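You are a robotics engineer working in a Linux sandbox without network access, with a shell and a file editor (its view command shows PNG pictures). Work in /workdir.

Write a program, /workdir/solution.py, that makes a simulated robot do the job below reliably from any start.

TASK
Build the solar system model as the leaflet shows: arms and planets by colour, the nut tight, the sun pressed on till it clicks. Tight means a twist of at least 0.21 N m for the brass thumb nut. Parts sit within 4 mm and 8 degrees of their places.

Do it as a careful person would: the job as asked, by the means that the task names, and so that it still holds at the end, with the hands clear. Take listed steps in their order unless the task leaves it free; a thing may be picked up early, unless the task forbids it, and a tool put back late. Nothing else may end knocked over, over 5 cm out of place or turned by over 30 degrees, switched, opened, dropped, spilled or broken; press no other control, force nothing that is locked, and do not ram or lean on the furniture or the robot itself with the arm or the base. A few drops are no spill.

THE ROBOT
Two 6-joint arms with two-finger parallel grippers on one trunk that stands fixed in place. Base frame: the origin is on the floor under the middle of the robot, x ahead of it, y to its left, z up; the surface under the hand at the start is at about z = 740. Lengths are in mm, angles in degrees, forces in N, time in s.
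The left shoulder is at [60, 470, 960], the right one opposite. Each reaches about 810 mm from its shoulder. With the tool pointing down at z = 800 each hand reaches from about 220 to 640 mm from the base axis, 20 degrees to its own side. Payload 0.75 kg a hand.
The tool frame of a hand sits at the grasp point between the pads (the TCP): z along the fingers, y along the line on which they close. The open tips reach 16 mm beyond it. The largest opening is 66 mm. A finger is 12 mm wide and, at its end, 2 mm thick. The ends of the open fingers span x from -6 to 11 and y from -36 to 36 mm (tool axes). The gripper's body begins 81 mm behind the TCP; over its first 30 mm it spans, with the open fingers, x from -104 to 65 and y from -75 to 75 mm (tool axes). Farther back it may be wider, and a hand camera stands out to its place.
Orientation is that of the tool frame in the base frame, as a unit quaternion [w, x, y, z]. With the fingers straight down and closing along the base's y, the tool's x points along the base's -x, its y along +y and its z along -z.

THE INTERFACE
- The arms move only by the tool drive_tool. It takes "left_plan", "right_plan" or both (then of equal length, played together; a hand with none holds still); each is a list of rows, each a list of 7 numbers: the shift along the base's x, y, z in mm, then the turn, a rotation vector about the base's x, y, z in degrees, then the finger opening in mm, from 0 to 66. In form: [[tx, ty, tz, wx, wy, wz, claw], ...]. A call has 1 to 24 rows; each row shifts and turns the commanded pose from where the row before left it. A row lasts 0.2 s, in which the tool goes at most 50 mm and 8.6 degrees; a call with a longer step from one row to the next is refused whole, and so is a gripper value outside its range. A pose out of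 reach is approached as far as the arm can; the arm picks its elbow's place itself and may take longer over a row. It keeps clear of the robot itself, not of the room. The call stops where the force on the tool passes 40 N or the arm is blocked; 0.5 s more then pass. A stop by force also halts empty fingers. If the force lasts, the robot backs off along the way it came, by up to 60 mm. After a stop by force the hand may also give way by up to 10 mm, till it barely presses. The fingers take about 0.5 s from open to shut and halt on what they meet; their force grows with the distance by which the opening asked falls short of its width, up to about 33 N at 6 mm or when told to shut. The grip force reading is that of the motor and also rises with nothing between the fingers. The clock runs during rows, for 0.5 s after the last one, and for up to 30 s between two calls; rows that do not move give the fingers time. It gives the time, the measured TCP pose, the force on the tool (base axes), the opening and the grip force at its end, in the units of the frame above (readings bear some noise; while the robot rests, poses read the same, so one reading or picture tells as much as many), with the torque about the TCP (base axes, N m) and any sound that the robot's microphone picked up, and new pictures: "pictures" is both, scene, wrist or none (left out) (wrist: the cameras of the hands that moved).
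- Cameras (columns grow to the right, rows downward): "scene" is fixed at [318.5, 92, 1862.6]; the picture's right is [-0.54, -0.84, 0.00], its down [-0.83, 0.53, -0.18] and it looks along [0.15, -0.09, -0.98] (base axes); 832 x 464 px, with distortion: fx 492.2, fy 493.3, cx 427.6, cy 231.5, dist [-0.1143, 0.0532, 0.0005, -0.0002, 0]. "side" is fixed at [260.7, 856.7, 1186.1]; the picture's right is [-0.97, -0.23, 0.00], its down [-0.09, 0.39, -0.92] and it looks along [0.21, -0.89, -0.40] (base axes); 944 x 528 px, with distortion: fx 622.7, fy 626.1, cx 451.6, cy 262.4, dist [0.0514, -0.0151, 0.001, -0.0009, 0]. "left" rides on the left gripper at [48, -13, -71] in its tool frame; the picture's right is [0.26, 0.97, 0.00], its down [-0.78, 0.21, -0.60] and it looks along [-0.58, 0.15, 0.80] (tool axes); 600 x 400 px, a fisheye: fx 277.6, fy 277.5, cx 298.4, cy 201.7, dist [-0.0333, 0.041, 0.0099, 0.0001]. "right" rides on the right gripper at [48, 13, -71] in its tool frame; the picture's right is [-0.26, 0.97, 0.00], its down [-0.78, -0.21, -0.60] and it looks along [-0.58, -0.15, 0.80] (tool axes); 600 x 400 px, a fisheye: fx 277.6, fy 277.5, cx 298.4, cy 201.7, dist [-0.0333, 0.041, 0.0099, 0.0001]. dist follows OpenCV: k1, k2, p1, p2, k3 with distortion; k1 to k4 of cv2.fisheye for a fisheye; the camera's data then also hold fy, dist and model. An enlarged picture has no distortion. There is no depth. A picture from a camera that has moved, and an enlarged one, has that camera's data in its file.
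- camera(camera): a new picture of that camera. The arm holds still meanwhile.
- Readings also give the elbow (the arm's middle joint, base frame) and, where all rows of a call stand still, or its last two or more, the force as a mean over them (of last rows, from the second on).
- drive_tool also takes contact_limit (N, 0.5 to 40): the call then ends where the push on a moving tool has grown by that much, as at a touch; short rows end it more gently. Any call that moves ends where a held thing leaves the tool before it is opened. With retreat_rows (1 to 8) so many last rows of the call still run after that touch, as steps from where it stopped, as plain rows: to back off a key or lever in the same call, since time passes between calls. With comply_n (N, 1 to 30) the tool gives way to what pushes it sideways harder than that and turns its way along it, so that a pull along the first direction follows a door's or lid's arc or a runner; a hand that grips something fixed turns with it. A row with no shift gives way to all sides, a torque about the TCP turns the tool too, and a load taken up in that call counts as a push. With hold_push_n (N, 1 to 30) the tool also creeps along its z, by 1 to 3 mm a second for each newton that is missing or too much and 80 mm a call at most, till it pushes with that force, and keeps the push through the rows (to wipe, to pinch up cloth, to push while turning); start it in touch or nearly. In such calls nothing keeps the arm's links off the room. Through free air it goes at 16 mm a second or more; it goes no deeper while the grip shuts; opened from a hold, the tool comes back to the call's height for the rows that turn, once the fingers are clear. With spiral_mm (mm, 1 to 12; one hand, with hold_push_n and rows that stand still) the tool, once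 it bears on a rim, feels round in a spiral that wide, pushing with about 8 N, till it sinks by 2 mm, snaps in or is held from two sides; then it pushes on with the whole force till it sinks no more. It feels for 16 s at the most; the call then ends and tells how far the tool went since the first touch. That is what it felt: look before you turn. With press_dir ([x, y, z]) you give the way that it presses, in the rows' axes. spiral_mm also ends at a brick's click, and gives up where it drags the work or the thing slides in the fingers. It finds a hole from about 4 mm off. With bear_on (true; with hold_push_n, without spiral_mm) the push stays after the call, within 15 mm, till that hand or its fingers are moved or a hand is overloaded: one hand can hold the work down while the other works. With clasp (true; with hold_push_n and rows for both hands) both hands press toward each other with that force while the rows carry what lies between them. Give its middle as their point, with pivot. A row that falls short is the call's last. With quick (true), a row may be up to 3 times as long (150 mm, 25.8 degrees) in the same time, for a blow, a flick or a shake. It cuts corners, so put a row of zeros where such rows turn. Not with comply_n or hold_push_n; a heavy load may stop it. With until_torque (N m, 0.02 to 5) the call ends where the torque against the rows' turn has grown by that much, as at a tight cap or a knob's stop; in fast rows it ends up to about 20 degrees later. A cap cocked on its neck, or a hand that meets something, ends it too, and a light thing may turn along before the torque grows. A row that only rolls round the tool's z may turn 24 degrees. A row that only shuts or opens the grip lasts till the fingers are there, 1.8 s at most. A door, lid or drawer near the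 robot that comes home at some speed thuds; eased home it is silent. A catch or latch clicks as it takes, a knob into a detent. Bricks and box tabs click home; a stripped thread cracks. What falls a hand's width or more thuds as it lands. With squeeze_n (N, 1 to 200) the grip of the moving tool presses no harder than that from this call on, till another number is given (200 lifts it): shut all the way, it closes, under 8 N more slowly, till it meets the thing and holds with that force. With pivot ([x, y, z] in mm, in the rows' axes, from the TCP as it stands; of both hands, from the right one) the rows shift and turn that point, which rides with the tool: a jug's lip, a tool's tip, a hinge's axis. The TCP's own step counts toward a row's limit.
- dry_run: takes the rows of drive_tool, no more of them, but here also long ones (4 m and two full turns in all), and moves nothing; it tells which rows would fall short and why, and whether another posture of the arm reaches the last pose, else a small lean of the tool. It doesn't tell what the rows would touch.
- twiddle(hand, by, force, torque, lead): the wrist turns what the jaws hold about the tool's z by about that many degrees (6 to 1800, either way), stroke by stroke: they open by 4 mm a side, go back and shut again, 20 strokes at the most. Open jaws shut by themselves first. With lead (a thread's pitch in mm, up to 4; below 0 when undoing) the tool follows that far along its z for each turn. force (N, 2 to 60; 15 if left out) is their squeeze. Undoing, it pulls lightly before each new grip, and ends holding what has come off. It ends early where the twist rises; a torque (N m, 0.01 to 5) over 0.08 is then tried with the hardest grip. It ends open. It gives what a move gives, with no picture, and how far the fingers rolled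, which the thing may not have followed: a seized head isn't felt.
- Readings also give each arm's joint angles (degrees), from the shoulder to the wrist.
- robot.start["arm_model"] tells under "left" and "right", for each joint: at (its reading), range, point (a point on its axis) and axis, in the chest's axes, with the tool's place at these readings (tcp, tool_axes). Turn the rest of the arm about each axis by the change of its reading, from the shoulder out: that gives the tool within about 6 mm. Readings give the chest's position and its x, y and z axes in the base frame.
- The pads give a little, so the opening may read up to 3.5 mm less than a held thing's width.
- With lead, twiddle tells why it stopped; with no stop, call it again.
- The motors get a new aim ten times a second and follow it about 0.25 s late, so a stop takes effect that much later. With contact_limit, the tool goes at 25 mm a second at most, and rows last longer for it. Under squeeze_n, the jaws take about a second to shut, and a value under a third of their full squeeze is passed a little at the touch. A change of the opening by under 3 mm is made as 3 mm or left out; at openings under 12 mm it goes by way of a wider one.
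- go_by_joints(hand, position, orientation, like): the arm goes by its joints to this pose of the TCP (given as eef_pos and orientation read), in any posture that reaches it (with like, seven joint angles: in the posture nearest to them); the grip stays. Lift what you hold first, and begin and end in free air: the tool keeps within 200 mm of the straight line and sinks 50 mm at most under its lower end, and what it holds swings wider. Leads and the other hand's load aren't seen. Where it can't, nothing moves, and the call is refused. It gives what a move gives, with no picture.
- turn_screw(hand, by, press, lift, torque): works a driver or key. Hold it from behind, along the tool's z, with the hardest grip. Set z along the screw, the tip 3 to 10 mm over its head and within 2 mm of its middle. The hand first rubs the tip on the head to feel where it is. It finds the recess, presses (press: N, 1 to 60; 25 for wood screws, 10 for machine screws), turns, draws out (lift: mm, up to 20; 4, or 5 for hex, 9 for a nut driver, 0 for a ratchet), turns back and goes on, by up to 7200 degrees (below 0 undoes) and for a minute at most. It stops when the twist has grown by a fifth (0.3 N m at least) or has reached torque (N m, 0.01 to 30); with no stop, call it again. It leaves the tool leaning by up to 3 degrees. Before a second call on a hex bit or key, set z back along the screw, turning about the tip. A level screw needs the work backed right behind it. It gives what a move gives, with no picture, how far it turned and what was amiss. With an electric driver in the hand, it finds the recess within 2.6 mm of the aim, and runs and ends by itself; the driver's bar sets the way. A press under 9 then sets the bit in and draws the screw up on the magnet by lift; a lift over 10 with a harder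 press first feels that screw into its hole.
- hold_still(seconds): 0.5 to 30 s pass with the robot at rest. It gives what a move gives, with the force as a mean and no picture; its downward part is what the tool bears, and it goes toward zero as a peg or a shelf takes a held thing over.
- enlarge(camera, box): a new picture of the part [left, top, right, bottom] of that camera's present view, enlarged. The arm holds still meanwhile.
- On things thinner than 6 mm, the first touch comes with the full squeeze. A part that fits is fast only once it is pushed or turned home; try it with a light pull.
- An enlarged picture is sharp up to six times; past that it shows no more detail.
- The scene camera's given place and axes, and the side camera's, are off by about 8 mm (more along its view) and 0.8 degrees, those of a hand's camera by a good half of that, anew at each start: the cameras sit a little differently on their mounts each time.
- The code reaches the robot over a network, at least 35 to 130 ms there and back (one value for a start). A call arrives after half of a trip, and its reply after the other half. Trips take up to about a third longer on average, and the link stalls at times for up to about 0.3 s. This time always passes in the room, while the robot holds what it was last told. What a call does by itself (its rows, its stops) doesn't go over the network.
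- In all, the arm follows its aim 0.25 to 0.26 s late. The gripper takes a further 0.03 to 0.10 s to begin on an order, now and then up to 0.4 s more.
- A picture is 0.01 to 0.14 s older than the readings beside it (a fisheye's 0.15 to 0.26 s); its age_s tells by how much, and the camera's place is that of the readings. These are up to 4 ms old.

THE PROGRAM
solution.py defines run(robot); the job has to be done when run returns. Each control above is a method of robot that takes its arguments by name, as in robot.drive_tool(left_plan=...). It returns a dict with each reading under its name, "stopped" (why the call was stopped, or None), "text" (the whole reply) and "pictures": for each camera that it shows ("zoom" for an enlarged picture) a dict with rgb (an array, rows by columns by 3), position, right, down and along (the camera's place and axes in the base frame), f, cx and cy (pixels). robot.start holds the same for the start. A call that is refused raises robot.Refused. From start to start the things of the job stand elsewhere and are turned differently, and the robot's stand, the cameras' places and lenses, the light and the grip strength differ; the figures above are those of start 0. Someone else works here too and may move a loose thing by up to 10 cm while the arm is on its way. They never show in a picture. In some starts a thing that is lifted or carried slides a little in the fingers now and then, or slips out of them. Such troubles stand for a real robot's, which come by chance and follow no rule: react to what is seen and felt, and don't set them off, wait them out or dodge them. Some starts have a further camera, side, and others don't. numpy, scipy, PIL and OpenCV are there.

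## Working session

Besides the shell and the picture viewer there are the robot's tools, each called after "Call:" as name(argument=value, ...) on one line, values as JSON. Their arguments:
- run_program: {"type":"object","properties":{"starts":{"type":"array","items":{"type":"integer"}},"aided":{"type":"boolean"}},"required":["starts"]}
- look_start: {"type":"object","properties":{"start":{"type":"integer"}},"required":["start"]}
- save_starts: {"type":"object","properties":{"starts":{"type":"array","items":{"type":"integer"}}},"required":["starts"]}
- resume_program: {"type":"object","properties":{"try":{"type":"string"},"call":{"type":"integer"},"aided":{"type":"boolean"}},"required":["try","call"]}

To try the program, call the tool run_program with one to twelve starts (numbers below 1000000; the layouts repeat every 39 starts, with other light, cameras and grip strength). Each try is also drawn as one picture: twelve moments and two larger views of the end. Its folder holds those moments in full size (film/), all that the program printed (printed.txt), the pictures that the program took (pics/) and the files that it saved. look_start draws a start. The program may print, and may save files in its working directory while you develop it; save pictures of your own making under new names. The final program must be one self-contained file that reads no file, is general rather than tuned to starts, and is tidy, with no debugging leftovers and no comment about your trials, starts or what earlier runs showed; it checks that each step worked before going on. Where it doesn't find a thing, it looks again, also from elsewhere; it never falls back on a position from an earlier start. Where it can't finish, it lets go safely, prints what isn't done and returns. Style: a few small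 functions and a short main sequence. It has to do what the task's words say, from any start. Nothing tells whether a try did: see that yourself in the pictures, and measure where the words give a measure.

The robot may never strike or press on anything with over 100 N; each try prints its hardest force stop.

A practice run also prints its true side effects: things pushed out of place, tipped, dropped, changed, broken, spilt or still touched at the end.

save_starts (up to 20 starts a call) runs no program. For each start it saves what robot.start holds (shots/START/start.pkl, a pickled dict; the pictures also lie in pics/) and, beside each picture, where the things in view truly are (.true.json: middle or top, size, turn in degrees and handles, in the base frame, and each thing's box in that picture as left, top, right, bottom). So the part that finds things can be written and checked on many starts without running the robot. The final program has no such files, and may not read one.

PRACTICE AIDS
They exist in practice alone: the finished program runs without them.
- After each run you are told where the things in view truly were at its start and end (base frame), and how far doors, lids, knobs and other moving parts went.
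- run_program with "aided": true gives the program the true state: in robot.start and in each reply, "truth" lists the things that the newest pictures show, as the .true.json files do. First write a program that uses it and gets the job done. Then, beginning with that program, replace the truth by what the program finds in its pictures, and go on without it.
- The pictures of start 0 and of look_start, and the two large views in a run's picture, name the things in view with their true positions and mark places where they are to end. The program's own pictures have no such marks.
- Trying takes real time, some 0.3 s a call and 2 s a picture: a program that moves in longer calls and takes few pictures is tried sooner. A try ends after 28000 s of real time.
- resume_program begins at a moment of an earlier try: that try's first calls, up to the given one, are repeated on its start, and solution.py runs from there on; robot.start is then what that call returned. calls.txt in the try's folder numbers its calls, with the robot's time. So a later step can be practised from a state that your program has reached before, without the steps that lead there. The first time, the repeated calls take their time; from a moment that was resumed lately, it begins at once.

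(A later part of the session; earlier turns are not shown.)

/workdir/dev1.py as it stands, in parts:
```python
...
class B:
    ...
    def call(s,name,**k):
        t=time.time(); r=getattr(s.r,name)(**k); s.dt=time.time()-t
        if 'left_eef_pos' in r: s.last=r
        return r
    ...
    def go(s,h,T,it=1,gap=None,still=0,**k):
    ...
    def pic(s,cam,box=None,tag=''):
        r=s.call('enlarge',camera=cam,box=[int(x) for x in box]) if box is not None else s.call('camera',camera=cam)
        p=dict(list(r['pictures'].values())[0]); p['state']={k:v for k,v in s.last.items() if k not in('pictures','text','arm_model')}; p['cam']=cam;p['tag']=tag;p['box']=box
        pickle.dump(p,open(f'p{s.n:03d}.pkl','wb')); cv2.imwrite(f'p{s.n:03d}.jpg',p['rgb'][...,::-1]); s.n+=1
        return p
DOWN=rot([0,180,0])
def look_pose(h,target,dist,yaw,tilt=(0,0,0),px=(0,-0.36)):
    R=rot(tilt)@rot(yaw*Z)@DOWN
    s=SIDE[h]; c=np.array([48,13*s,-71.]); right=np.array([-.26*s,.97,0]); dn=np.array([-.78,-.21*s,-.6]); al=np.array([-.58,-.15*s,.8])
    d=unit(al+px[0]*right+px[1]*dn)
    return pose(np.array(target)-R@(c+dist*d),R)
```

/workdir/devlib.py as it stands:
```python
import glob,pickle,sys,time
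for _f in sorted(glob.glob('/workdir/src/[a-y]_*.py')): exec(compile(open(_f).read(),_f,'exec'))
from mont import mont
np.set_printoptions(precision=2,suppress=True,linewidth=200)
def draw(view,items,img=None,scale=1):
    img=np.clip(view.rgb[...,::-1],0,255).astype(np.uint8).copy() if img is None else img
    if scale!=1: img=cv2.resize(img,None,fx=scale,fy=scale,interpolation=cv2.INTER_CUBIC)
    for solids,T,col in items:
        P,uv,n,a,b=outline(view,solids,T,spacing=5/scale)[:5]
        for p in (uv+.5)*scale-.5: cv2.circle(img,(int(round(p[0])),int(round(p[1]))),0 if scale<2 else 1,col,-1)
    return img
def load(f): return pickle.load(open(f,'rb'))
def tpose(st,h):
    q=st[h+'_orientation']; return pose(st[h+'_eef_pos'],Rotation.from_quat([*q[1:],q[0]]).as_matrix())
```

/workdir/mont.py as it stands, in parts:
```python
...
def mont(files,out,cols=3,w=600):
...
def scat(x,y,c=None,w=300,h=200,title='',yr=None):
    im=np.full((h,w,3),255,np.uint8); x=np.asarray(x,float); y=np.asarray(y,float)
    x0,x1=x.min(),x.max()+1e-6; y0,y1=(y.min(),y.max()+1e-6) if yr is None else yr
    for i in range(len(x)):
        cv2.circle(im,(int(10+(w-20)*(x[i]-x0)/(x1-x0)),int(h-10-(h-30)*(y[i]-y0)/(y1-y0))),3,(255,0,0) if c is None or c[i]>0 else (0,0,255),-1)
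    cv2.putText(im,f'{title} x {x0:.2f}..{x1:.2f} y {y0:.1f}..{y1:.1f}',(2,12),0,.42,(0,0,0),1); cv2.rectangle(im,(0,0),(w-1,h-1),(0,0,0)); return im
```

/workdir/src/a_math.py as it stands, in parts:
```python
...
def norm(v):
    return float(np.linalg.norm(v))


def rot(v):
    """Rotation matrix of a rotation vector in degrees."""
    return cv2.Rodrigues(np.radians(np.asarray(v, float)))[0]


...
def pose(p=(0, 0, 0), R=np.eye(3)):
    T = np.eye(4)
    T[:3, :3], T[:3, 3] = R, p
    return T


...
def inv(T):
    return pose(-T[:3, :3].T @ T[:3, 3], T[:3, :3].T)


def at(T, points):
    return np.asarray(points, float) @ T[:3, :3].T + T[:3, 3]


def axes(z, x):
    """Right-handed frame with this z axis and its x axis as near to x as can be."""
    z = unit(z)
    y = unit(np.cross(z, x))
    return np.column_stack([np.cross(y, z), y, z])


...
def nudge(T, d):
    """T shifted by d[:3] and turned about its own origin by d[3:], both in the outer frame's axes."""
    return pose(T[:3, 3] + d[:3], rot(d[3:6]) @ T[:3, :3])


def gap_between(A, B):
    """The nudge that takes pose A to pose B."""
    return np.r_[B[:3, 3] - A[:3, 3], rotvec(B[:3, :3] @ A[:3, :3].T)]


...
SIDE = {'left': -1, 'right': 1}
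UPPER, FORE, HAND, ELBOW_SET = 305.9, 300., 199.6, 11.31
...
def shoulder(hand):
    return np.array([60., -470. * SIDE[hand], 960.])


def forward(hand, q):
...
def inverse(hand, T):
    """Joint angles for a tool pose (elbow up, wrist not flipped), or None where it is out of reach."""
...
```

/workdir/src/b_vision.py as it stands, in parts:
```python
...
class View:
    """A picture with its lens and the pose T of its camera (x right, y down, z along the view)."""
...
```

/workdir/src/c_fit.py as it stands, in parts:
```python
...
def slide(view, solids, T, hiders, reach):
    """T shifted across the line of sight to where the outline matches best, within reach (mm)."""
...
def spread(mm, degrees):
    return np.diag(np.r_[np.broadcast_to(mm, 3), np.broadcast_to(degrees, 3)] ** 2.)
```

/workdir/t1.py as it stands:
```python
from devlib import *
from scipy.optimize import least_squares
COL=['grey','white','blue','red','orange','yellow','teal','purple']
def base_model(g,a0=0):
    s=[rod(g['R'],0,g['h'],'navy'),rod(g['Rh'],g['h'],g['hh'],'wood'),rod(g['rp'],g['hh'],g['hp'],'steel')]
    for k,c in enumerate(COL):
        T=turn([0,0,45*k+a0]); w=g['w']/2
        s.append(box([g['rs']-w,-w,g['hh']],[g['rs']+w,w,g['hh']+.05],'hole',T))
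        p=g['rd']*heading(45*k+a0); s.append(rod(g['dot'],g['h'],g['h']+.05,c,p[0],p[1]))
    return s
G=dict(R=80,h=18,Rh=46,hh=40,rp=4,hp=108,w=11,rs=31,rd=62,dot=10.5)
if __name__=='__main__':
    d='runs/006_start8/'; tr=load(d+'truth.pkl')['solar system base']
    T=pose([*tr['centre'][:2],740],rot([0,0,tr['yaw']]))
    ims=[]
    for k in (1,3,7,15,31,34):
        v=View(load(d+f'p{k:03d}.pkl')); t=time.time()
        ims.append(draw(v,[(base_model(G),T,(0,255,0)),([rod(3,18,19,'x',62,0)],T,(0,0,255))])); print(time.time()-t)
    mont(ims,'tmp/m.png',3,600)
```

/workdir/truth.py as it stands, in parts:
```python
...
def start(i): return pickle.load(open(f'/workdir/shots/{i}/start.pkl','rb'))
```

```bash
cd /workdir && cat > t5.py <<'EOF'
from t2 import *
from mont import scat
G=dict(R=79.2,h=18,Rh=46,hh=40,rp=3.8,hp=106.5,w=10.55,rs=31,rd=61.45,dot=10.07)
d=sorted(glob.glob('runs/*start8'))[-1]+'/'; rec=load(d+'rec.pkl'); tr=load(d+'truth.pkl')['solar system base']
T0=pose([*tr['centre'][:2],740],rot([0,0,tr['yaw']-157.5])); m=base_model(G); h='right'; T=None
for tag,cmd,P,q,F,Tq,n in rec:
    if n is None: continue
    p=load(d+f'p{n:03d}.pkl'); v=View(p)
    if T is None:
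        T,s0=slide(v,m,T0,(),30); T,C,s=fit([v],m,T,spread(10,4),reaches=(14,10,7,4,3)); ref=None
    T,C,s=fit([v],m,T,spread(10,4),reaches=(14,10,7,4,3))
    ref=T if ref is None else ref
    print('%-9s'%tag,'cmd-read',inverse(h,cmd)-inverse(h,P),'cart',gap_between(P,cmd)[:3],'seen',gap_between(ref@pose([0,0,40]),T@pose([0,0,40])),round(s,2))
ims=[]
for j in range(6):
    r=[x for x in rec if x[0]==f'step{j}']; c=np.array([inverse(h,x[1])[j] for x in r]); y=np.array([inverse(h,x[2])[j] for x in r])
    ims.append(scat(c-c[-1],y-c[-1],np.r_[1,np.diff(c)],450,350))
mont(ims,'tmp/m.png',3,450)
EOF
python3 t5.py
```

```text
arrive    cmd-read [ 0.1  -0.55  0.75 -0.17 -0.35 -0.43] cart [-0.9 -0.7  1.5] seen [0. 0. 0. 0. 0. 0.] 0.83
wait      cmd-read [ 0.09 -0.7   1.06 -0.16 -0.36 -0.45] cart [-1.4 -1.6  1.3] seen [-0.57 -1.08 -3.07 -0.25 -0.31 -2.26] 0.05
wait      cmd-read [ 0.08 -0.72  1.11 -0.16 -0.38 -0.45] cart [-1.4 -1.7  1.3] seen [-1.33 -2.62 -2.05  1.97 -0.95 -2.55] 0.05
wait      cmd-read [ 0.07 -0.78  1.21 -0.16 -0.43 -0.46] cart [-1.4 -1.9  1.3] seen [-0.56 -4.53 -2.47  4.14 -1.57 -3.06] 0.05
back01    cmd-read [-0.01 -0.88  0.42 -0.34  0.14  0.06] cart [ 0.5 -1.6  6.4] seen [ 0.28 -6.54 -1.62  5.37 -1.53 -3.18] 0.06
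wait01    cmd-read [-0.02 -0.83  0.34 -0.34  0.18  0.05] cart [ 0.6 -1.5  6.4] seen [-0.24 -7.46 -4.    7.77 -3.09 -2.9 ] 0.07
back0-1   cmd-read [-0.2  -0.56 -1.94 -0.29  1.29 -0.02] cart [ 4.8  1.9 15.5] seen [-0.23 -7.21 -1.4   8.64 -3.83 -4.26] 0.08
wait0-1   cmd-read [-0.2  -0.54 -1.88 -0.29  1.21 -0.02] cart [ 4.8  1.9 15. ] seen [ 0.26 -7.44 -4.85  9.36 -2.46 -3.32] 0.07
back11    cmd-read [ 0.27 -1.24 -0.74 -0.29  0.45  0.11] cart [ 0.4  3.5 15.9] seen [-0.3  -7.37 -7.56  8.65 -1.93 -2.  ] 0.07
wait11    cmd-read [ 0.25 -0.97 -1.08 -0.29  0.69  0.21] cart [ 0.6  3.6 15.1] seen [  0.33  -6.97 -10.38   9.02  -1.32  -1.67] 0.07
back1-1   cmd-read [ 0.28  0.83 -1.33 -0.32  0.83  0.24] cart [-0.6  2.1 -1.2] seen [  0.03  -7.71 -11.14   9.86  -1.18  -0.95] 0.06
wait1-1   cmd-read [ 0.28  0.68 -1.2  -0.32  0.69  0.24] cart [-0.5  2.2 -0.4] seen [ 1.12 -8.05 -9.99 12.34 -1.29 -1.85] 0.07
back21    cmd-read [ 0.14  0.4  -1.29 -0.25  0.65  0.2 ] cart [0.9 2.3 2.8] seen [ 0.23 -8.81 -8.9  14.13 -1.16 -3.45] 0.11
wait21    cmd-read [ 0.14  0.28 -0.97 -0.25  0.46  0.2 ] cart [0.7 1.9 2.3] seen [-0.96 -9.78 -7.47 16.65 -4.06 -2.61] 0.07
back2-1   cmd-read [ 0.13  0.27 -1.1  -0.24  0.92  0.2 ] cart [0.1 1.  3.1] seen [-0.06 -9.24 -9.45 16.77 -5.33 -1.27] 0.09
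wait2-1   cmd-read [ 0.13  0.31 -1.2  -0.24  0.97  0.19] cart [0.2 1.1 3.2] seen [ 1.13 -9.15 -8.54 17.66 -5.54 -1.89] 0.1
back31    cmd-read [ 0.14 -0.06 -0.05 -0.58 -0.11  0.  ] cart [0.9 0.2 0.9] seen [ -0.4  -11.62  -4.16  17.5   -6.36  -0.61] 0.07
wait31    cmd-read [ 0.1  -0.1   0.07 -0.34 -0.28  0.06] cart [0.6 0.6 0.6] seen [  0.83 -11.33  -4.78  20.01  -4.34  -0.83] 0.08
back3-1   cmd-read [ 0.15 -0.22 -0.54 -0.1   0.2   0.2 ] cart [0.  2.1 5. ] seen [  1.3  -13.16  -9.07  21.63  -2.64  -1.56] 0.08
wait3-1   cmd-read [ 0.13 -0.31 -0.34 -0.18  0.01  0.19] cart [0.4 1.8 4.8] seen [  1.87 -13.41 -11.8   20.58  -1.41  -0.2 ] 0.08
back41    cmd-read [ 0.06 -0.03 -0.82 -0.27  0.14  0.01] cart [1.9 2.2 4.6] seen [  1.72 -13.43 -12.62  20.8   -2.17   0.53] 0.09
wait41    cmd-read [ 0.05 -0.1  -0.68 -0.27  0.06  0.  ] cart [1.8 2.  4.5] seen [  1.59 -13.63 -11.28  20.88  -2.99   0.58] 0.09
back4-1   cmd-read [ 0.05  0.09 -0.88 -0.24  0.88  0.11] cart [0.5 0.1 3.7] seen [  0.23 -14.78  -6.73  21.97  -3.75   0.26] 0.07
wait4-1   cmd-read [ 0.04  0.05 -0.78 -0.25  0.66  0.1 ] cart [0.8 0.4 3.6] seen [ -1.32 -14.75  -3.3   23.39  -5.07   0.11] 0.09
back51    cmd-read [ 0.05  0.09 -1.38 -0.18  0.97 -0.47] cart [1.2 1.7 6.3] seen [ -1.96 -15.64  -6.03  22.72  -5.78  -1.39] 0.1
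wait51    cmd-read [ 0.05  0.13 -1.46 -0.18  1.01 -0.23] cart [1.3 1.8 6.3] seen [ -2.72 -15.99  -7.12  23.23  -5.01  -1.68] 0.11
back5-1   cmd-read [ 0.04  0.17 -1.53 -0.18  0.88  0.34] cart [1.8 2.3 6.3] seen [ -3.57 -16.49  -7.38  23.3   -4.45  -1.85] 0.11
wait5-1   cmd-read [ 0.04  0.14 -1.41 -0.18  0.79  0.34] cart [1.7 2.2 6. ] seen [ -3.75 -16.43  -9.49  22.51  -3.58  -2.26] 0.09
```

View /workdir/tmp/m.png

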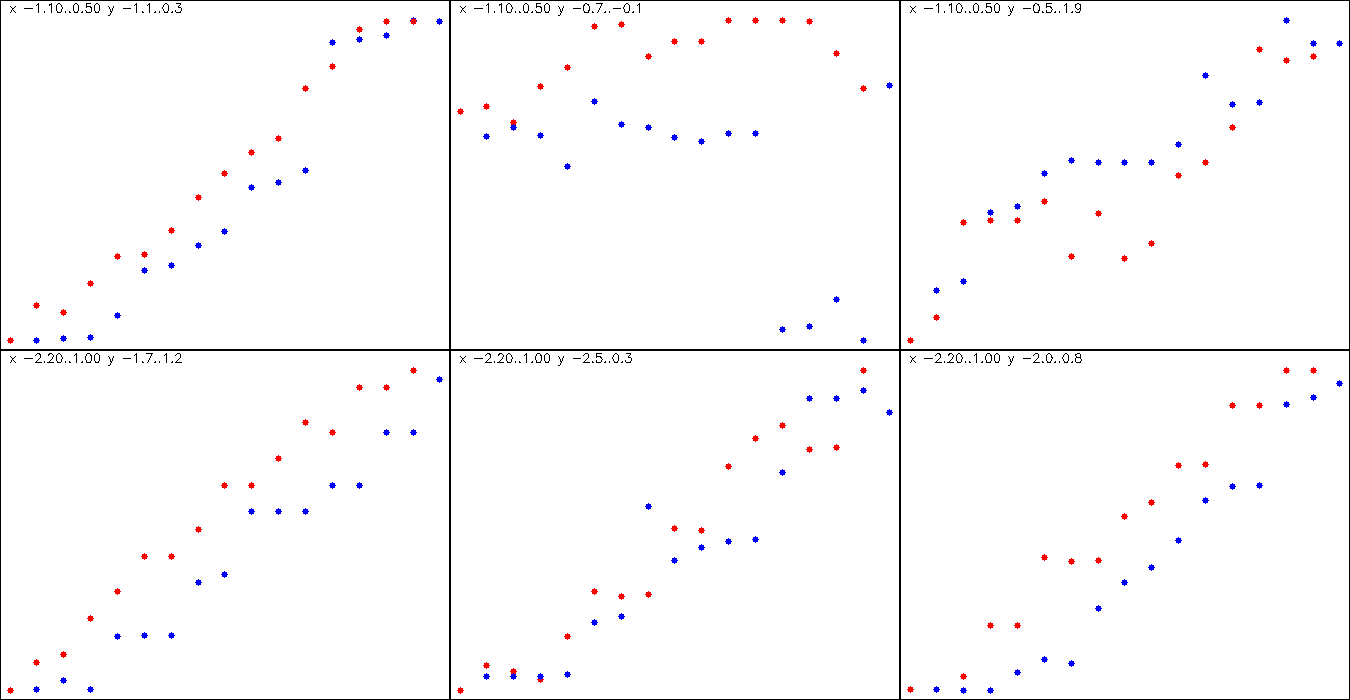

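```bash
cd /workdir && sed -i "s/^T0=pose(\[\*tr\['centre'\]\[:2\],740\]/rec=rec[1:]; T0=pose([352,-57,740]/; s/print('%-9s'%tag,.*/print('%-9s'%tag,'read',gap_between(rec[0][2],P),'seen',gap_between(ref@pose([0,0,40]),T@pose([0,0,40])),round(s,2))/" t5.py && python3 t5.py
```

```text
wait      read [0. 0. 0. 0. 0. 0.] seen [0. 0. 0. 0. 0. 0.] 0.87
wait      read [0.  0.1 0.  0.  0.  0. ] seen [ 0.08 -0.04 -0.06  0.   -0.01  0.  ] 0.87
wait      read [0.  0.3 0.  0.  0.  0. ] seen [ 0.07 -0.04  0.02  0.01 -0.    0.01] 0.87
back01    read [-1.9   0.   -5.1  -0.17  0.32  0.58] seen [ 2.55 -1.26 -0.1   0.06 -0.02 -0.31] 0.87
wait01    read [-2.   -0.1  -5.1  -0.17  0.32  0.58] seen [-0.    0.23  0.03  0.06  0.04 -0.03] 0.87
back0-1   read [ -6.2   -3.5  -14.2   -0.94   0.77   0.7 ] seen [-3.32  2.82  0.49  0.17  0.07  0.3 ] 0.86
wait0-1   read [ -6.2   -3.5  -13.7   -0.94   0.77   0.7 ] seen [-0.17  0.76 -0.15  0.1   0.08 -0.09] 0.86
back11    read [ -1.8   -5.1  -14.6   -1.21   0.96   0.36] seen [-0.37  0.56  0.49  0.16  0.1  -0.09] 0.86
wait11    read [ -2.    -5.2  -13.8   -1.08   0.86   0.47] seen [-0.38  0.39  0.26  0.14  0.11 -0.07] 0.86
back1-1   read [-0.8  -3.7   2.5   0.36 -0.06  0.47] seen [-1.36 -1.01 -3.08 -0.45  0.15 -0.02] 0.87
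wait1-1   read [-0.9  -3.8   1.7   0.23  0.04  0.47] seen [-0.56  0.01  0.13 -0.08 -0.03 -0.05] 0.87
back21    read [-2.3  -3.9  -1.5  -0.15  0.21  0.58] seen [ 1.35  4.07  3.41  1.12 -1.64  0.12] 0.67
wait21    read [-2.1  -3.5  -1.   -0.15  0.21  0.58] seen [-0.71  0.35  0.14  0.02  0.03 -0.03] 0.87
back2-1   read [-1.5  -2.6  -1.8   0.11  0.02  0.58] seen [-0.68 -0.43 -0.38 -0.1   0.06 -0.07] 0.87
wait2-1   read [-1.6  -2.7  -1.9   0.11  0.02  0.58] seen [-0.39  0.13  0.11  0.01  0.03 -0.06] 0.87
back31    read [-2.3  -1.8   0.4   0.04  0.47  0.36] seen [ 2.94 -1.42  0.3  -0.09  1.41 -2.96] 0.29
wait31    read [-2.   -2.2   0.7  -0.17  0.32  0.47] seen [-0.43  0.43  0.07  0.06  0.04 -0.01] 0.87
back3-1   read [-1.4  -3.7  -3.7  -0.51  0.26  0.58] seen [-1.   -1.33  2.09  1.19  0.21 -2.96] 0.17
wait3-1   read [-1.8  -3.4  -3.5  -0.53  0.37  0.58] seen [-0.63  0.29  0.31  0.04  0.07 -0.05] 0.87
back41    read [-3.3  -3.8  -3.3  -0.55  0.49  0.47] seen [-0.16  1.07  0.12  0.16 -0.01 -0.03] 0.87
wait41    read [-3.2  -3.6  -3.2  -0.55  0.49  0.47] seen [-0.48  0.35  0.22  0.04  0.05 -0.04] 0.87
back4-1   read [-1.9  -1.7  -2.4   0.11  0.02  0.58] seen [-2.76 -4.17  1.49 -1.64  1.16 -0.25] 0.74
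wait4-1   read [-2.2  -2.   -2.3  -0.02  0.11  0.58] seen [-0.54  0.16  0.17  0.    0.02 -0.02] 0.87
back51    read [-2.6  -3.3  -5.   -0.26  0.19  0.  ] seen [0.14 0.36 0.17 0.04 0.05 0.56] 0.87
wait51    read [-2.7  -3.4  -5.   -0.26  0.19  0.25] seen [-0.52  0.19  0.3   0.04  0.03 -0.06] 0.87
back5-1   read [-3.2  -3.9  -5.   -0.4   0.28  0.83] seen [-1.1   0.19  0.21 -0.01  0.05 -0.52] 0.87
wait5-1   read [-3.1  -3.8  -4.7  -0.4   0.28  0.83] seen [-0.55  0.28  0.16  0.    0.02 -0.03] 0.87
```

```bash
cd /workdir && python3 - <<'EOF'
s=open('dev1.py').read()
s=s.replace("p['cam']=cam;","p['cam']=cam;p['truth']=r.get('truth');")
s+='''
def boxfor(b,h,target,radius):
    s=SIDE[h]; T=b.pose(h)@pose([48,13*s,-71.],axes([-.58,-.15*s,.8],[-.26*s,.97,0]))
    p=at(inv(T),target); r=np.hypot(p[0],p[1]); th=np.arctan2(r,p[2]); c=np.array([298,201])+277*th*p[:2]/r
    w=max(277*radius/norm(p),40)
    return [max(c[0]-w,0),max(c[1]-w,0),min(c[0]+w,599),min(c[1]+w,399)]
def shot(b,h,target,radius,tag):
    b.call('hold_still',seconds=.6); return b.pic(h,boxfor(b,h,target,radius),tag)
'''
open('dev1.py','w').write(s)
EOF
cat src/a_math.py dev1.py > solution.py; cat >> solution.py <<'EOF'
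import sys
def run(robot):
    sys.stdout=open('log.txt','w'); t0=time.time()
    b=B(robot)
    tr={t['name']:t for t in robot.start['truth']}
    park={h:pose([230,-480*SIDE[h],1060],rot([0,0,-20*SIDE[h]])@DOWN) for h in SIDE}
    def upd(p): tr.update({t['name']:t for t in p['truth'] or []})
    for h in SIDE: b.go(h,park[h])
    b.pic('scene',tag='park')
    sc=robot.start['pictures']['scene']
    for y in (-330,0,330):
        d=np.array([470,y,760])-sc['position']; u=np.array([d@sc['right'],d@sc['down']])/(d@sc['along'])*sc['f']*.98+[sc['cx'],sc['cy']]
        b.pic('scene',[max(u[0]-170,0),max(u[1]-95,0),min(u[0]+170,831),min(u[1]+95,463)],'tile')
    rng=np.random.default_rng(int(sc['f']*10))
    for h in SIDE:
        b.go(h,pose([330,-130*SIDE[h],1000],DOWN))
        for yaw in np.linspace(-160,160,24):
            c=np.array([*tr['solar system base']['centre'][:2],770.])
            for t in range(400):
                tilt=np.r_[rng.uniform(-60,60,2),0]
                T=look_pose(h,c,rng.uniform(200,450),yaw+55*SIDE[h],tilt)
                if T[2,3]>910 and 560>T[0,3]>270 and at(T,[-104,0,-100])[2]>900 and at(T,[0,0,-200])[0]<560 and inverse(h,T) is not None: break
            else: continue
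            b.go(h,T); upd(shot(b,h,c,95,'base'))
        b.go(h,pose([330,-130*SIDE[h],1000],DOWN))
        if h=='left': targets=[(n,np.array(tr[n]['centre']),tr[n]['size'][0]/2+35) for n in tr if 'arm' in n]
        else:
            B_=np.array([tr[n]['centre'] for n in tr if 'ball' in n]); m=np.array([470,B_[:,1].mean(),765])
            targets=[('grid',m+[x,y,0],100) for x,y in ((-90,110),(-90,-80),(0,-100),(0,90),(100,110),(100,-80))]
        for n,c,rad in targets:
            for k in range(2):
                for t in range(400):
                    tilt=np.r_[rng.uniform(-15-25*k,15+25*k,2),0]
                    T=look_pose(h,c,rng.uniform(170,260),rng.uniform(-90,90),tilt)
                    if T[2,3]>860 and T[0,3]>270 and at(T,[-104,0,-100])[0]<650 and inverse(h,T) is not None: break
                else: continue
                b.go(h,T); upd(shot(b,h,c,rad,n))
        b.go(h,park[h])
    print('real',time.time()-t0); sys.stdout.flush()
EOF
```

```text
(no output)
```

Call:
run_program(starts=[3,5,22,27], aided=true)

```text
start 3: the program ran to its end; ended at 322 s after 244 calls; force stops 0; side effects: none; picture: runs/008_start3/film.png
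truly, at the start (base frame, mm): solar system base middle [402.0, 4.0, 794.0], turned -15.0 degrees; mercury arm middle [431.0, 462.0, 758.0], turned -15.0 degrees; venus arm middle [601.0, 437.0, 771.0], turned -83.0 degrees; earth arm middle [357.0, 249.0, 757.0], turned 98.0 degrees; mars arm middle [545.0, 268.0, 771.0], turned -83.0 degrees; jupiter arm middle [521.0, 401.0, 757.0], turned 62.0 degrees; saturn arm middle [330.0, 432.0, 757.0], turned -110.0 degrees; uranus arm middle [618.0, 301.0, 771.0], turned -83.0 degrees; neptune arm middle [418.0, 304.0, 757.0], turned 2.0 degrees; mercury ball middle [473.0, -310.0, 767.0], turned 118.0 degrees; venus ball middle [491.0, -263.0, 770.0], turned 3.0 degrees; earth ball middle [605.0, -288.0, 771.0], turned 10.0 degrees; mars ball middle [416.0, -132.0, 758.0], turned -62.0 degrees; jupiter ball middle [365.0, -268.0, 781.0], turned -77.0 degrees; saturn ball middle [544.0, -94.0, 766.0], turned 10.0 degrees; uranus ball middle [447.0, -371.0, 774.0], turned -150.0 degrees
truly, at the end (base frame, mm): solar system base middle [402.0, 4.0, 794.0], turned -15.0 degrees; mercury arm middle [431.0, 462.0, 758.0], turned -15.0 degrees; venus arm middle [601.0, 437.0, 771.0], turned -83.0 degrees; earth arm middle [357.0, 249.0, 757.0], turned 98.0 degrees; mars arm middle [545.0, 268.0, 771.0], turned -83.0 degrees; jupiter arm middle [521.0, 401.0, 757.0], turned 62.0 degrees; saturn arm middle [330.0, 432.0, 757.0], turned -110.0 degrees; uranus arm middle [618.0, 301.0, 771.0], turned -83.0 degrees; neptune arm middle [418.0, 304.0, 757.0], turned 2.0 degrees; mercury ball middle [473.0, -310.0, 767.0], turned 118.0 degrees; venus ball middle [491.0, -263.0, 770.0], turned 3.0 degrees; earth ball middle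 [605.0, -288.0, 771.0], turned 10.0 degrees; mars ball middle [416.0, -132.0, 758.0], turned -62.0 degrees; jupiter ball middle [365.0, -268.0, 781.0], turned -77.0 degrees; saturn ball middle [544.0, -94.0, 766.0], turned 10.0 degrees; uranus ball middle [447.0, -371.0, 774.0], turned -150.0 degrees

start 5: the program ran to its end; ended at 316 s after 244 calls; force stops 0; side effects: none; picture: runs/008_start5/film.png
truly, at the start (base frame, mm): solar system base middle [532.0, 4.0, 794.0], turned -52.0 degrees; mercury arm middle [468.0, 459.0, 757.0], turned -74.0 degrees; venus arm middle [569.0, 402.0, 757.0], turned 137.0 degrees; earth arm middle [372.0, 265.0, 771.0], turned -90.0 degrees; mars arm middle [507.0, 330.0, 757.0], turned -67.0 degrees; jupiter arm middle [532.0, 476.0, 757.0], turned -86.0 degrees; saturn arm middle [317.0, 452.0, 756.0], turned 41.0 degrees; uranus arm middle [636.0, 250.0, 757.0], turned 80.0 degrees; neptune arm middle [449.0, 303.0, 771.0], turned -90.0 degrees; mercury ball middle [490.0, -284.0, 767.0], turned 160.0 degrees; venus ball middle [498.0, -236.0, 770.0], turned 8.0 degrees; earth ball middle [559.0, -235.0, 771.0], turned 173.0 degrees; mars ball middle [453.0, -190.0, 769.0], turned 45.0 degrees; jupiter ball middle [368.0, -288.0, 781.0], turned 110.0 degrees; saturn ball middle [352.0, -68.0, 766.0], turned 84.0 degrees; uranus ball middle [591.0, -291.0, 774.0], turned -170.0 degrees
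truly, at the end (base frame, mm): solar system base middle [532.0, 4.0, 794.0], turned -52.0 degrees; mercury arm middle [468.0, 459.0, 757.0], turned -74.0 degrees; venus arm middle [569.0, 402.0, 757.0], turned 137.0 degrees; earth arm middle [372.0, 265.0, 771.0], turned -90.0 degrees; mars arm middle [507.0, 330.0, 757.0], turned -67.0 degrees; jupiter arm middle [532.0, 476.0, 757.0], turned -86.0 degrees; saturn arm middle [317.0, 452.0, 756.0], turned 41.0 degrees; uranus arm middle [636.0, 250.0, 757.0], turned 80.0 degrees; neptune arm middle [449.0, 303.0, 771.0], turned -90.0 degrees; mercury ball middle [490.0, -284.0, 767.0], turned 160.0 degrees; venus ball middle [498.0, -236.0, 770.0], turned 8.0 degrees; earth ball middle [559.0, -235.0, 771.0], turned 173.0 degrees; mars ball middle [453.0, -190.0, 769.0], turned 45.0 degrees; jupiter ball middle [368.0, -288.0, 781.0], turned 110.0 degrees; saturn ball middle [352.0, -68.0, 766.0], turned 84.0 degrees; uranus ball middle [591.0, -291.0, 774.0], turned -170.0 degrees

start 22: the program ran to its end; ended at 331 s after 247 calls; force stops 0; side effects: none; picture: runs/008_start22/film.png
truly, at the start (base frame, mm): solar system base middle [417.0, -29.0, 794.0], turned -18.0 degrees; mercury arm middle [410.0, 371.0, 757.0], turned 49.0 degrees; venus arm middle [638.0, 351.0, 758.0], turned -177.0 degrees; earth arm middle [315.0, 151.0, 757.0], turned 100.0 degrees; mars arm middle [534.0, 126.0, 765.0], turned 90.0 degrees; jupiter arm middle [560.0, 361.0, 757.0], turned -153.0 degrees; saturn arm middle [331.0, 363.0, 758.0], turned -95.0 degrees; uranus arm middle [645.0, 236.0, 758.0], turned 136.0 degrees; neptune arm middle [514.0, 185.0, 758.0], turned 123.0 degrees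; mercury ball middle [447.0, -388.0, 767.0], turned -90.0 degrees; venus ball middle [526.0, -388.0, 770.0], turned -40.0 degrees; earth ball middle [605.0, -388.0, 771.0], turned 10.0 degrees; mars ball middle [357.0, -201.0, 758.0], turned -51.0 degrees; jupiter ball middle [388.0, -384.0, 781.0], turned 139.0 degrees; saturn ball middle [544.0, -304.0, 777.0], turned 101.0 degrees; uranus ball middle [447.0, -471.0, 774.0], turned -150.0 degrees
truly, at the end (base frame, mm): solar system base middle [417.0, -29.0, 794.0], turned -18.0 degrees; mercury arm middle [410.0, 371.0, 757.0], turned 49.0 degrees; venus arm middle [638.0, 351.0, 758.0], turned -177.0 degrees; earth arm middle [315.0, 151.0, 757.0], turned 100.0 degrees; mars arm middle [534.0, 126.0, 765.0], turned 90.0 degrees; jupiter arm middle [560.0, 361.0, 757.0], turned -153.0 degrees; saturn arm middle [331.0, 363.0, 758.0], turned -95.0 degrees; uranus arm middle [645.0, 236.0, 758.0], turned 136.0 degrees; neptune arm middle [514.0, 185.0, 758.0], turned 123.0 degrees; mercury ball middle [447.0, -388.0, 767.0], turned -90.0 degrees; venus ball middle [526.0, -388.0, 770.0], turned -40.0 degrees; earth ball middle [605.0, -388.0, 771.0], turned 10.0 degrees; mars ball middle [357.0, -201.0, 758.0], turned -51.0 degrees; jupiter ball middle [388.0, -384.0, 781.0], turned 139.0 degrees; saturn ball middle [544.0, -304.0, 777.0], turned 101.0 degrees; uranus ball middle [447.0, -471.0, 774.0], turned -150.0 degrees

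start 27: the program ran to its end; ended at 339 s after 248 calls; force stops 0; side effects: none; picture: runs/008_start27/film.png
truly, at the start (base frame, mm): solar system base middle [498.0, -31.0, 794.0], turned -27.0 degrees; mercury arm middle [397.0, 364.0, 771.0], turned 1.0 degrees; venus arm middle [595.0, 429.0, 746.0], turned -18.0 degrees; earth arm middle [373.0, 195.0, 757.0], turned 99.0 degrees; mars arm middle [508.0, 192.0, 757.0], turned 131.0 degrees; jupiter arm middle [478.0, 355.0, 771.0], turned -91.0 degrees; saturn arm middle [337.0, 346.0, 757.0], turned 144.0 degrees; uranus arm middle [572.0, 314.0, 757.0], turned 4.0 degrees; neptune arm middle [399.0, 247.0, 771.0], turned -91.0 degrees; mercury ball middle [468.0, -283.0, 767.0], turned -176.0 degrees; venus ball middle [564.0, -321.0, 770.0], turned -12.0 degrees; earth ball middle [413.0, -338.0, 771.0], turned 86.0 degrees; mars ball middle [351.0, -242.0, 769.0], turned 156.0 degrees; jupiter ball middle [354.0, -318.0, 781.0], turned 68.0 degrees; saturn ball middle [505.0, -125.0, 765.0], turned -41.0 degrees; uranus ball middle [402.0, -394.0, 774.0], turned -121.0 degrees
truly, at the end (base frame, mm): solar system base middle [498.0, -31.0, 794.0], turned -27.0 degrees; mercury arm middle [397.0, 364.0, 771.0], turned 1.0 degrees; venus arm middle [595.0, 429.0, 746.0], turned -18.0 degrees; earth arm middle [373.0, 195.0, 757.0], turned 99.0 degrees; mars arm middle [508.0, 192.0, 757.0], turned 131.0 degrees; jupiter arm middle [478.0, 355.0, 771.0], turned -91.0 degrees; saturn arm middle [337.0, 346.0, 757.0], turned 144.0 degrees; uranus arm middle [572.0, 314.0, 757.0], turned 4.0 degrees; neptune arm middle [399.0, 247.0, 771.0], turned -91.0 degrees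; mercury ball middle [468.0, -283.0, 767.0], turned -176.0 degrees; venus ball middle [564.0, -321.0, 770.0], turned -12.0 degrees; earth ball middle [413.0, -338.0, 771.0], turned 86.0 degrees; mars ball middle [351.0, -242.0, 769.0], turned 156.0 degrees; jupiter ball middle [354.0, -318.0, 781.0], turned 68.0 degrees; saturn ball middle [505.0, -125.0, 765.0], turned -41.0 degrees; uranus ball middle [402.0, -394.0, 774.0], turned -121.0 degrees
```

```bash
cd /workdir; tail -qn1 runs/008*/log.txt; df -h . | tail -1; du -sh runs/008*; cd runs/008_start3; ls p*.jpg | wc -l;  python3 ../../mont.py 5 370 p03[0-9].jpg $(ls p*.jpg | tail -10)
```

```text
real 316.82071900367737
real 332.23281812667847
real 323.0091989040375
real 303.7257618904114
/dev/vda        252G  2.7G   79G   4% /
131M	runs/008_start22
131M	runs/008_start27
137M	runs/008_start3
133M	runs/008_start5
80
```

View /workdir/tmp/m.png

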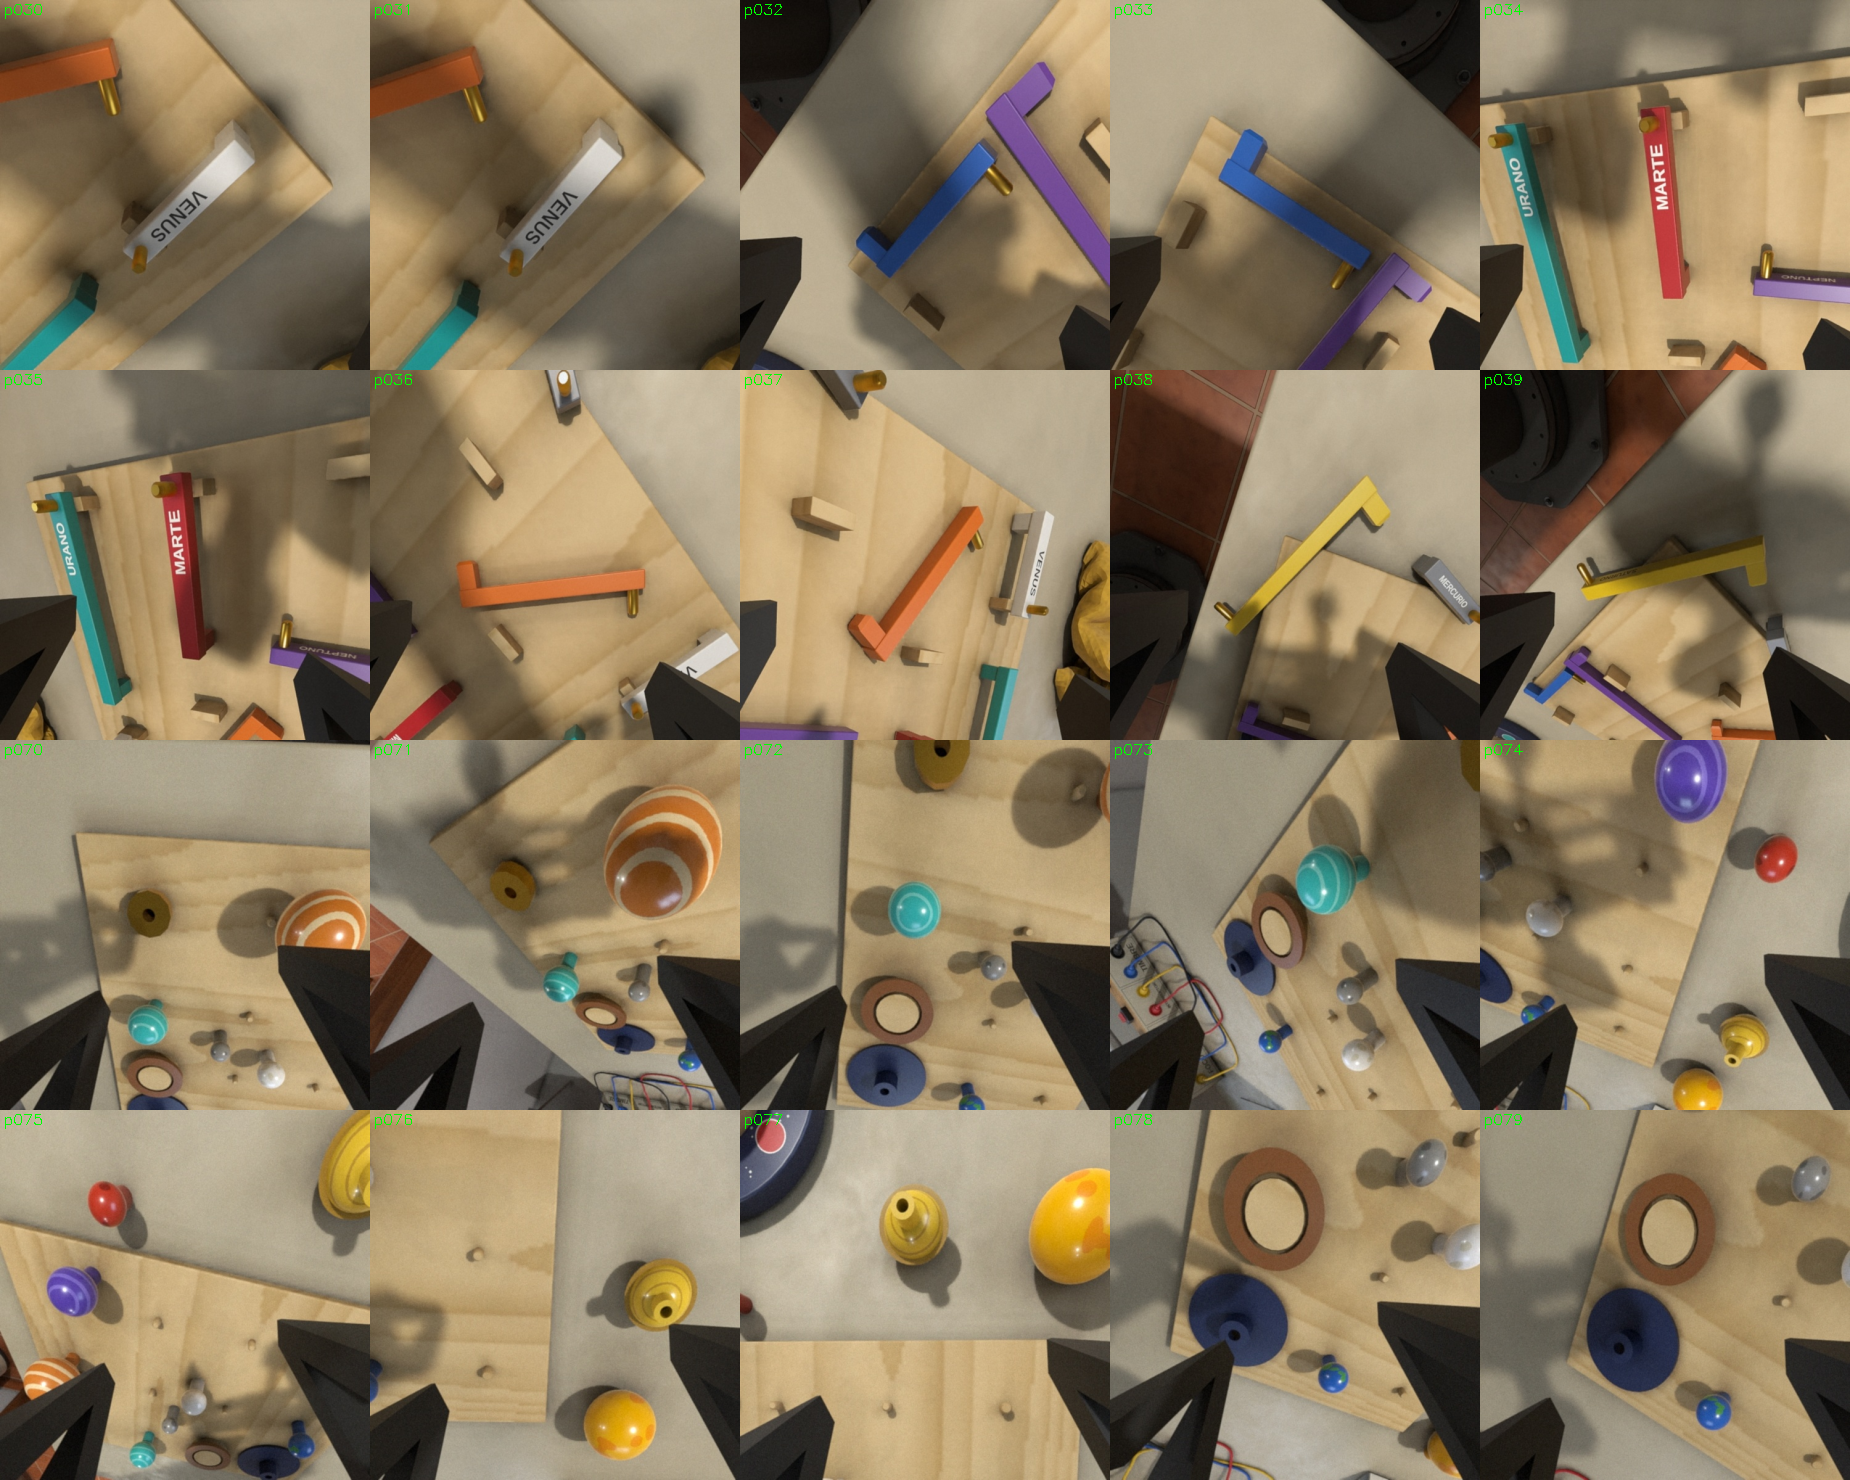

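```bash
cd /workdir && cat > t3.py <<'EOF'
from t2 import *
G=dict(R=79.2,h=18,Rh=46,hh=40,rp=3.8,hp=106.5,w=10.55,rs=31,rd=61.45,dot=10.07)
out={}
for st in (3,5,22,27):
    d=f'runs/008_start{st}/'; out[st]=[]
    for f in sorted(glob.glob(d+'p*.pkl')):
        p=load(f)
        if p['tag']!='base': continue
        tr=[t for t in p['truth'] if 'base' in t['name']]
        if not tr: continue
        tr=tr[0]; T0=pose([*tr['centre'][:2],740],rot([0,0,tr['yaw']-157.5]))
        v=View(p); m=base_model(G)
        T,s0=slide(v,m,T0,(),40); T,C,s=fit([v],m,T,spread(10,4),reaches=(14,10,7,4,3)); T,C,s=fit([v],m,T,spread(10,4))
        if s>.65: out[st].append(dict(h=p['cam'],q=np.delete(p['state'][p['cam']+'_joint angles'],2),tool=tpose(p['state'],p['cam']),told=v.told,T=T,C=C,T0=T0,state=p['state']))
    print(st,len(out[st]))
pickle.dump(out,open('tmp/cal.pkl','wb'))
EOF
python3 t3.py; cat > t4.py <<'EOF'
from devlib import *
from scipy.optimize import least_squares
out=load('tmp/cal.pkl')
def grav(h,q):
    def U(q):
        T=forward(h,q); w=T[:3,3]-HAND*T[:3,2]; e=shoulder(h)+UPPER*(rot(SIDE[h]*q[0]*Z)@rot((q[1]+ELBOW_SET)*Y))[:,2]
        return 9.81e-3*(.8*e[2]*.6+.9*(e[2]*.4+w[2]*.6)+.8*at(T,[-8,0,-110])[2])
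    return np.array([-(U(q+.01*e)-U(q))/np.radians(.01) for e in np.eye(6)])
for st,D in out.items():
  for h in SIDE:
    d=[x for x in D if x['h']==h]
    M=np.mean([inv(x['tool'])@x['told'] for x in d],0); M[:3,:3]=axes(M[:3,2],M[:3,0])
    g=np.array([grav(h,x['q']) for x in d]); gm=g-g.mean(0)
    def err(p,terms):
        r=[]
        for i,x in enumerate(d):
            q=x['q']; dq=p[:6]+terms[0]*p[15:21]*gm[i]+terms[2]*p[27:33]*np.tanh(g[i]/.05)
            Tt=x['told']@inv(M)
            T=forward(h,q+dq)@inv(forward(h,q))@Tt@nudge(M,p[6:12])
            if terms[1]: S=pose(shoulder(h)); T=nudge(S,p[21:27])@inv(S)@T
            B=T@inv(x['told'])@x['T']
            r.append(gap_between(nudge(x['T0'],np.r_[p[12:14],0,0,0,p[14]])@pose([0,0,35]),B@pose([0,0,35])))
        return np.array(r)
    W=[np.linalg.inv(np.linalg.cholesky(x['C']+spread(.2,.08))) for x in d]
    def res(p,terms):
        return np.r_[np.concatenate([w@e for w,e in zip(W,err(p,terms))]),p[6:9]/6,p[9:12]/.5,p[12:15]/.3,p[15:]*.3]
    print(st,h,len(d),'sd',np.mean([np.sqrt(np.diag(x['C'])) for x in d],0))
    for terms in ((0,0,0),(1,0,0),(1,0,1),(1,1,0)):
        f=least_squares(res,np.zeros(33),args=(terms,),max_nfev=6,loss='soft_l1'); p=f.x; print('  ',terms,'rms',err(f.x,terms).std(0),'cost %.0f'%f.cost, p[:6] if not any(terms) else p[15:21] if terms==(1,0,0) else p[21:27] if terms[1] else p[27:33], p[6:12] if terms==(1,0,0) else '')
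EOF
python3 t4.py
```

```text
3 43
5 48
22 48
27 41
3 left 24 sd [0.13 0.2  0.28 0.13 0.11 0.11]
   (0, 0, 0) rms [0.69 0.71 0.63 0.26 0.3  0.18] cost 208 [-0.    0.04 -0.06 -0.07  0.01 -0.33] 
   (1, 0, 0) rms [0.73 0.78 0.56 0.27 0.3  0.18] cost 219 [-0.    0.01  0.07 -0.04  0.03  0.  ] [-0.2   0.06  0.   -0.17 -0.98  0.3 ]
   (1, 0, 1) rms [0.71 0.63 0.63 0.23 0.24 0.16] cost 257 [-0.   -0.02  0.02 -0.06  0.03  0.01] 
   (1, 1, 0) rms [0.72 0.78 0.54 0.28 0.3  0.19] cost 208 [ 0.03 -0.   -0.02  0.09 -0.07 -0.02] 
3 right 19 sd [0.12 0.22 0.25 0.13 0.11 0.12]
   (0, 0, 0) rms [5.12 3.81 2.18 0.45 0.63 1.02] cost 1387 [-0.32  0.46  0.86 -2.52  2.1  -0.35] 
   (1, 0, 0) rms [4.5  3.03 4.3  0.34 0.63 0.91] cost 1328 [ 0.    0.23 -0.07 -0.27 -0.27 -0.01] [-0.12 -0.06  0.16 -0.1  -0.46 -0.2 ]
   (1, 0, 1) rms [9.52 5.45 4.59 0.49 1.08 1.41] cost 1618 [-0.    0.16  0.49  0.23  0.2  -0.02] 
   (1, 1, 0) rms [8.73 5.75 4.03 0.54 0.93 1.41] cost 1568 [ 0.01 -0.03  0.01 -0.5  -0.16 -0.17] 
5 left 24 sd [0.2  0.17 0.27 0.12 0.12 0.12]
   (0, 0, 0) rms [0.58 0.44 0.55 0.34 0.37 0.19] cost 194 [ 0.15 -0.36  0.49 -0.35 -0.34  0.22] 
   (1, 0, 0) rms [0.72 0.49 0.94 0.35 0.38 0.19] cost 244 [ 0.   -0.05 -0.08  0.13  0.17  0.  ] [ 0.18  0.01 -0.17 -0.06  0.16 -0.28]
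   (1, 0, 1) rms [0.75 0.62 0.58 0.35 0.42 0.21] cost 230 [-0.   -0.12  0.05  0.08  0.09  0.01] 
   (1, 1, 0) rms [0.79 0.81 0.43 0.31 0.39 0.2 ] cost 255 [-0.05  0.03  0.01 -0.1   0.01 -0.04] 
5 right 24 sd [0.2  0.19 0.29 0.12 0.12 0.12]
   (0, 0, 0) rms [1.75 1.9  0.9  0.78 0.79 0.47] cost 607 [ 0.14 -0.98  0.77 -0.37 -0.3   0.44] 
   (1, 0, 0) rms [1.93 2.08 0.77 0.78 0.79 0.42] cost 676 [ 0.    0.    0.02  0.4   0.1  -0.  ] [ 0.3   0.23 -0.28 -0.86  0.46  0.23]
   (1, 0, 1) rms [1.45 1.5  1.07 0.93 0.98 0.47] cost 584 [-0.   -0.56  0.33  0.32  0.07  0.01] 
   (1, 1, 0) rms [1.48 1.45 0.86 0.8  0.83 0.44] cost 545 [-0.32 -0.26  0.1   0.31 -0.09  0.04] 
22 left 24 sd [0.13 0.17 0.28 0.13 0.12 0.11]
   (0, 0, 0) rms [1.4  1.53 0.77 0.42 0.31 0.2 ] cost 461 [ 0.23 -0.46 -0.08  0.86 -0.29  0.31] 
   (1, 0, 0) rms [1.49 1.42 1.72 0.38 0.29 0.2 ] cost 545 [-0.   -0.07  0.05  0.18  0.03 -0.  ] [-0.06  0.13 -0.11 -0.61 -0.43 -0.38]
   (1, 0, 1) rms [1.78 1.5  1.14 0.35 0.24 0.2 ] cost 569 [ 0.   -0.24 -0.12  0.23 -0.01  0.  ] 
   (1, 1, 0) rms [0.78 1.28 1.25 0.56 0.45 0.24] cost 345 [-0.16  0.22  0.06 -0.33  0.14 -0.06] 
22 right 24 sd [0.13 0.14 0.27 0.13 0.13 0.11]
   (0, 0, 0) rms [1.09 1.34 0.65 0.96 0.79 0.4 ] cost 514 [ 0.31  0.24 -0.29  0.52 -0.69  0.18] 
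   (1, 0, 0) rms [1.04 1.23 0.56 0.99 0.83 0.43] cost 495 [ 0.    0.02 -0.13  0.14 -0.07 -0.  ] [-0.24 -0.37  0.02  1.04 -0.62  0.42]
   (1, 0, 1) rms [1.08 1.25 0.69 1.07 0.87 0.44] cost 575 [ 0.    0.15 -0.22  0.03 -0.07 -0.  ] 
   (1, 1, 0) rms [0.95 1.12 0.51 0.95 0.79 0.4 ] cost 449 [-0.01  0.   -0.03 -0.05  0.19  0.11] 
27 left 17 sd [0.19 0.18 0.3  0.13 0.14 0.13]
   (0, 0, 0) rms [2.77 1.78 2.82 1.41 1.27 0.78] cost 826 [-1.35 -1.18  0.77  2.47  1.96  0.95] 
   (1, 0, 0) rms [2.98 3.07 7.08 1.48 1.31 0.78] cost 1220 [-0.    0.43  0.09 -0.05 -0.06  0.  ] [ 0.12 -0.35 -0.25  1.85 -0.01 -0.66]
   (1, 0, 1) rms [3.01 2.31 4.69 1.25 1.26 0.75] cost 1095 [-0.   -0.62  0.47  0.32  0.99  0.01] 
   (1, 1, 0) rms [3.17 2.55 4.26 1.35 1.22 0.85] cost 1168 [-0.17  0.21  0.07 -0.69  0.26  0.72] 
27 right 24 sd [0.19 0.19 0.28 0.11 0.12 0.12]
   (0, 0, 0) rms [2.81 2.8  1.86 0.68 0.8  0.61] cost 1029 [-0.86 -0.13 -0.09  1.76  1.89  0.13] 
   (1, 0, 0) rms [3.06 4.23 2.52 0.59 0.7  0.64] cost 1153 [ 0.    0.06  0.4  -0.2  -0.2  -0.01] [-0.26 -0.01  0.02 -0.1  -1.14  0.13]
   (1, 0, 1) rms [1.69 3.58 3.48 0.7  0.58 0.59] cost 1060 [-0.   -0.12  0.09 -0.65 -0.43 -0.09] 
   (1, 1, 0) rms [4.11 4.96 3.61 0.54 0.59 0.63] cost 1376 [ 0.01 -0.04  0.04  0.31 -0.03 -0.45] 
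```

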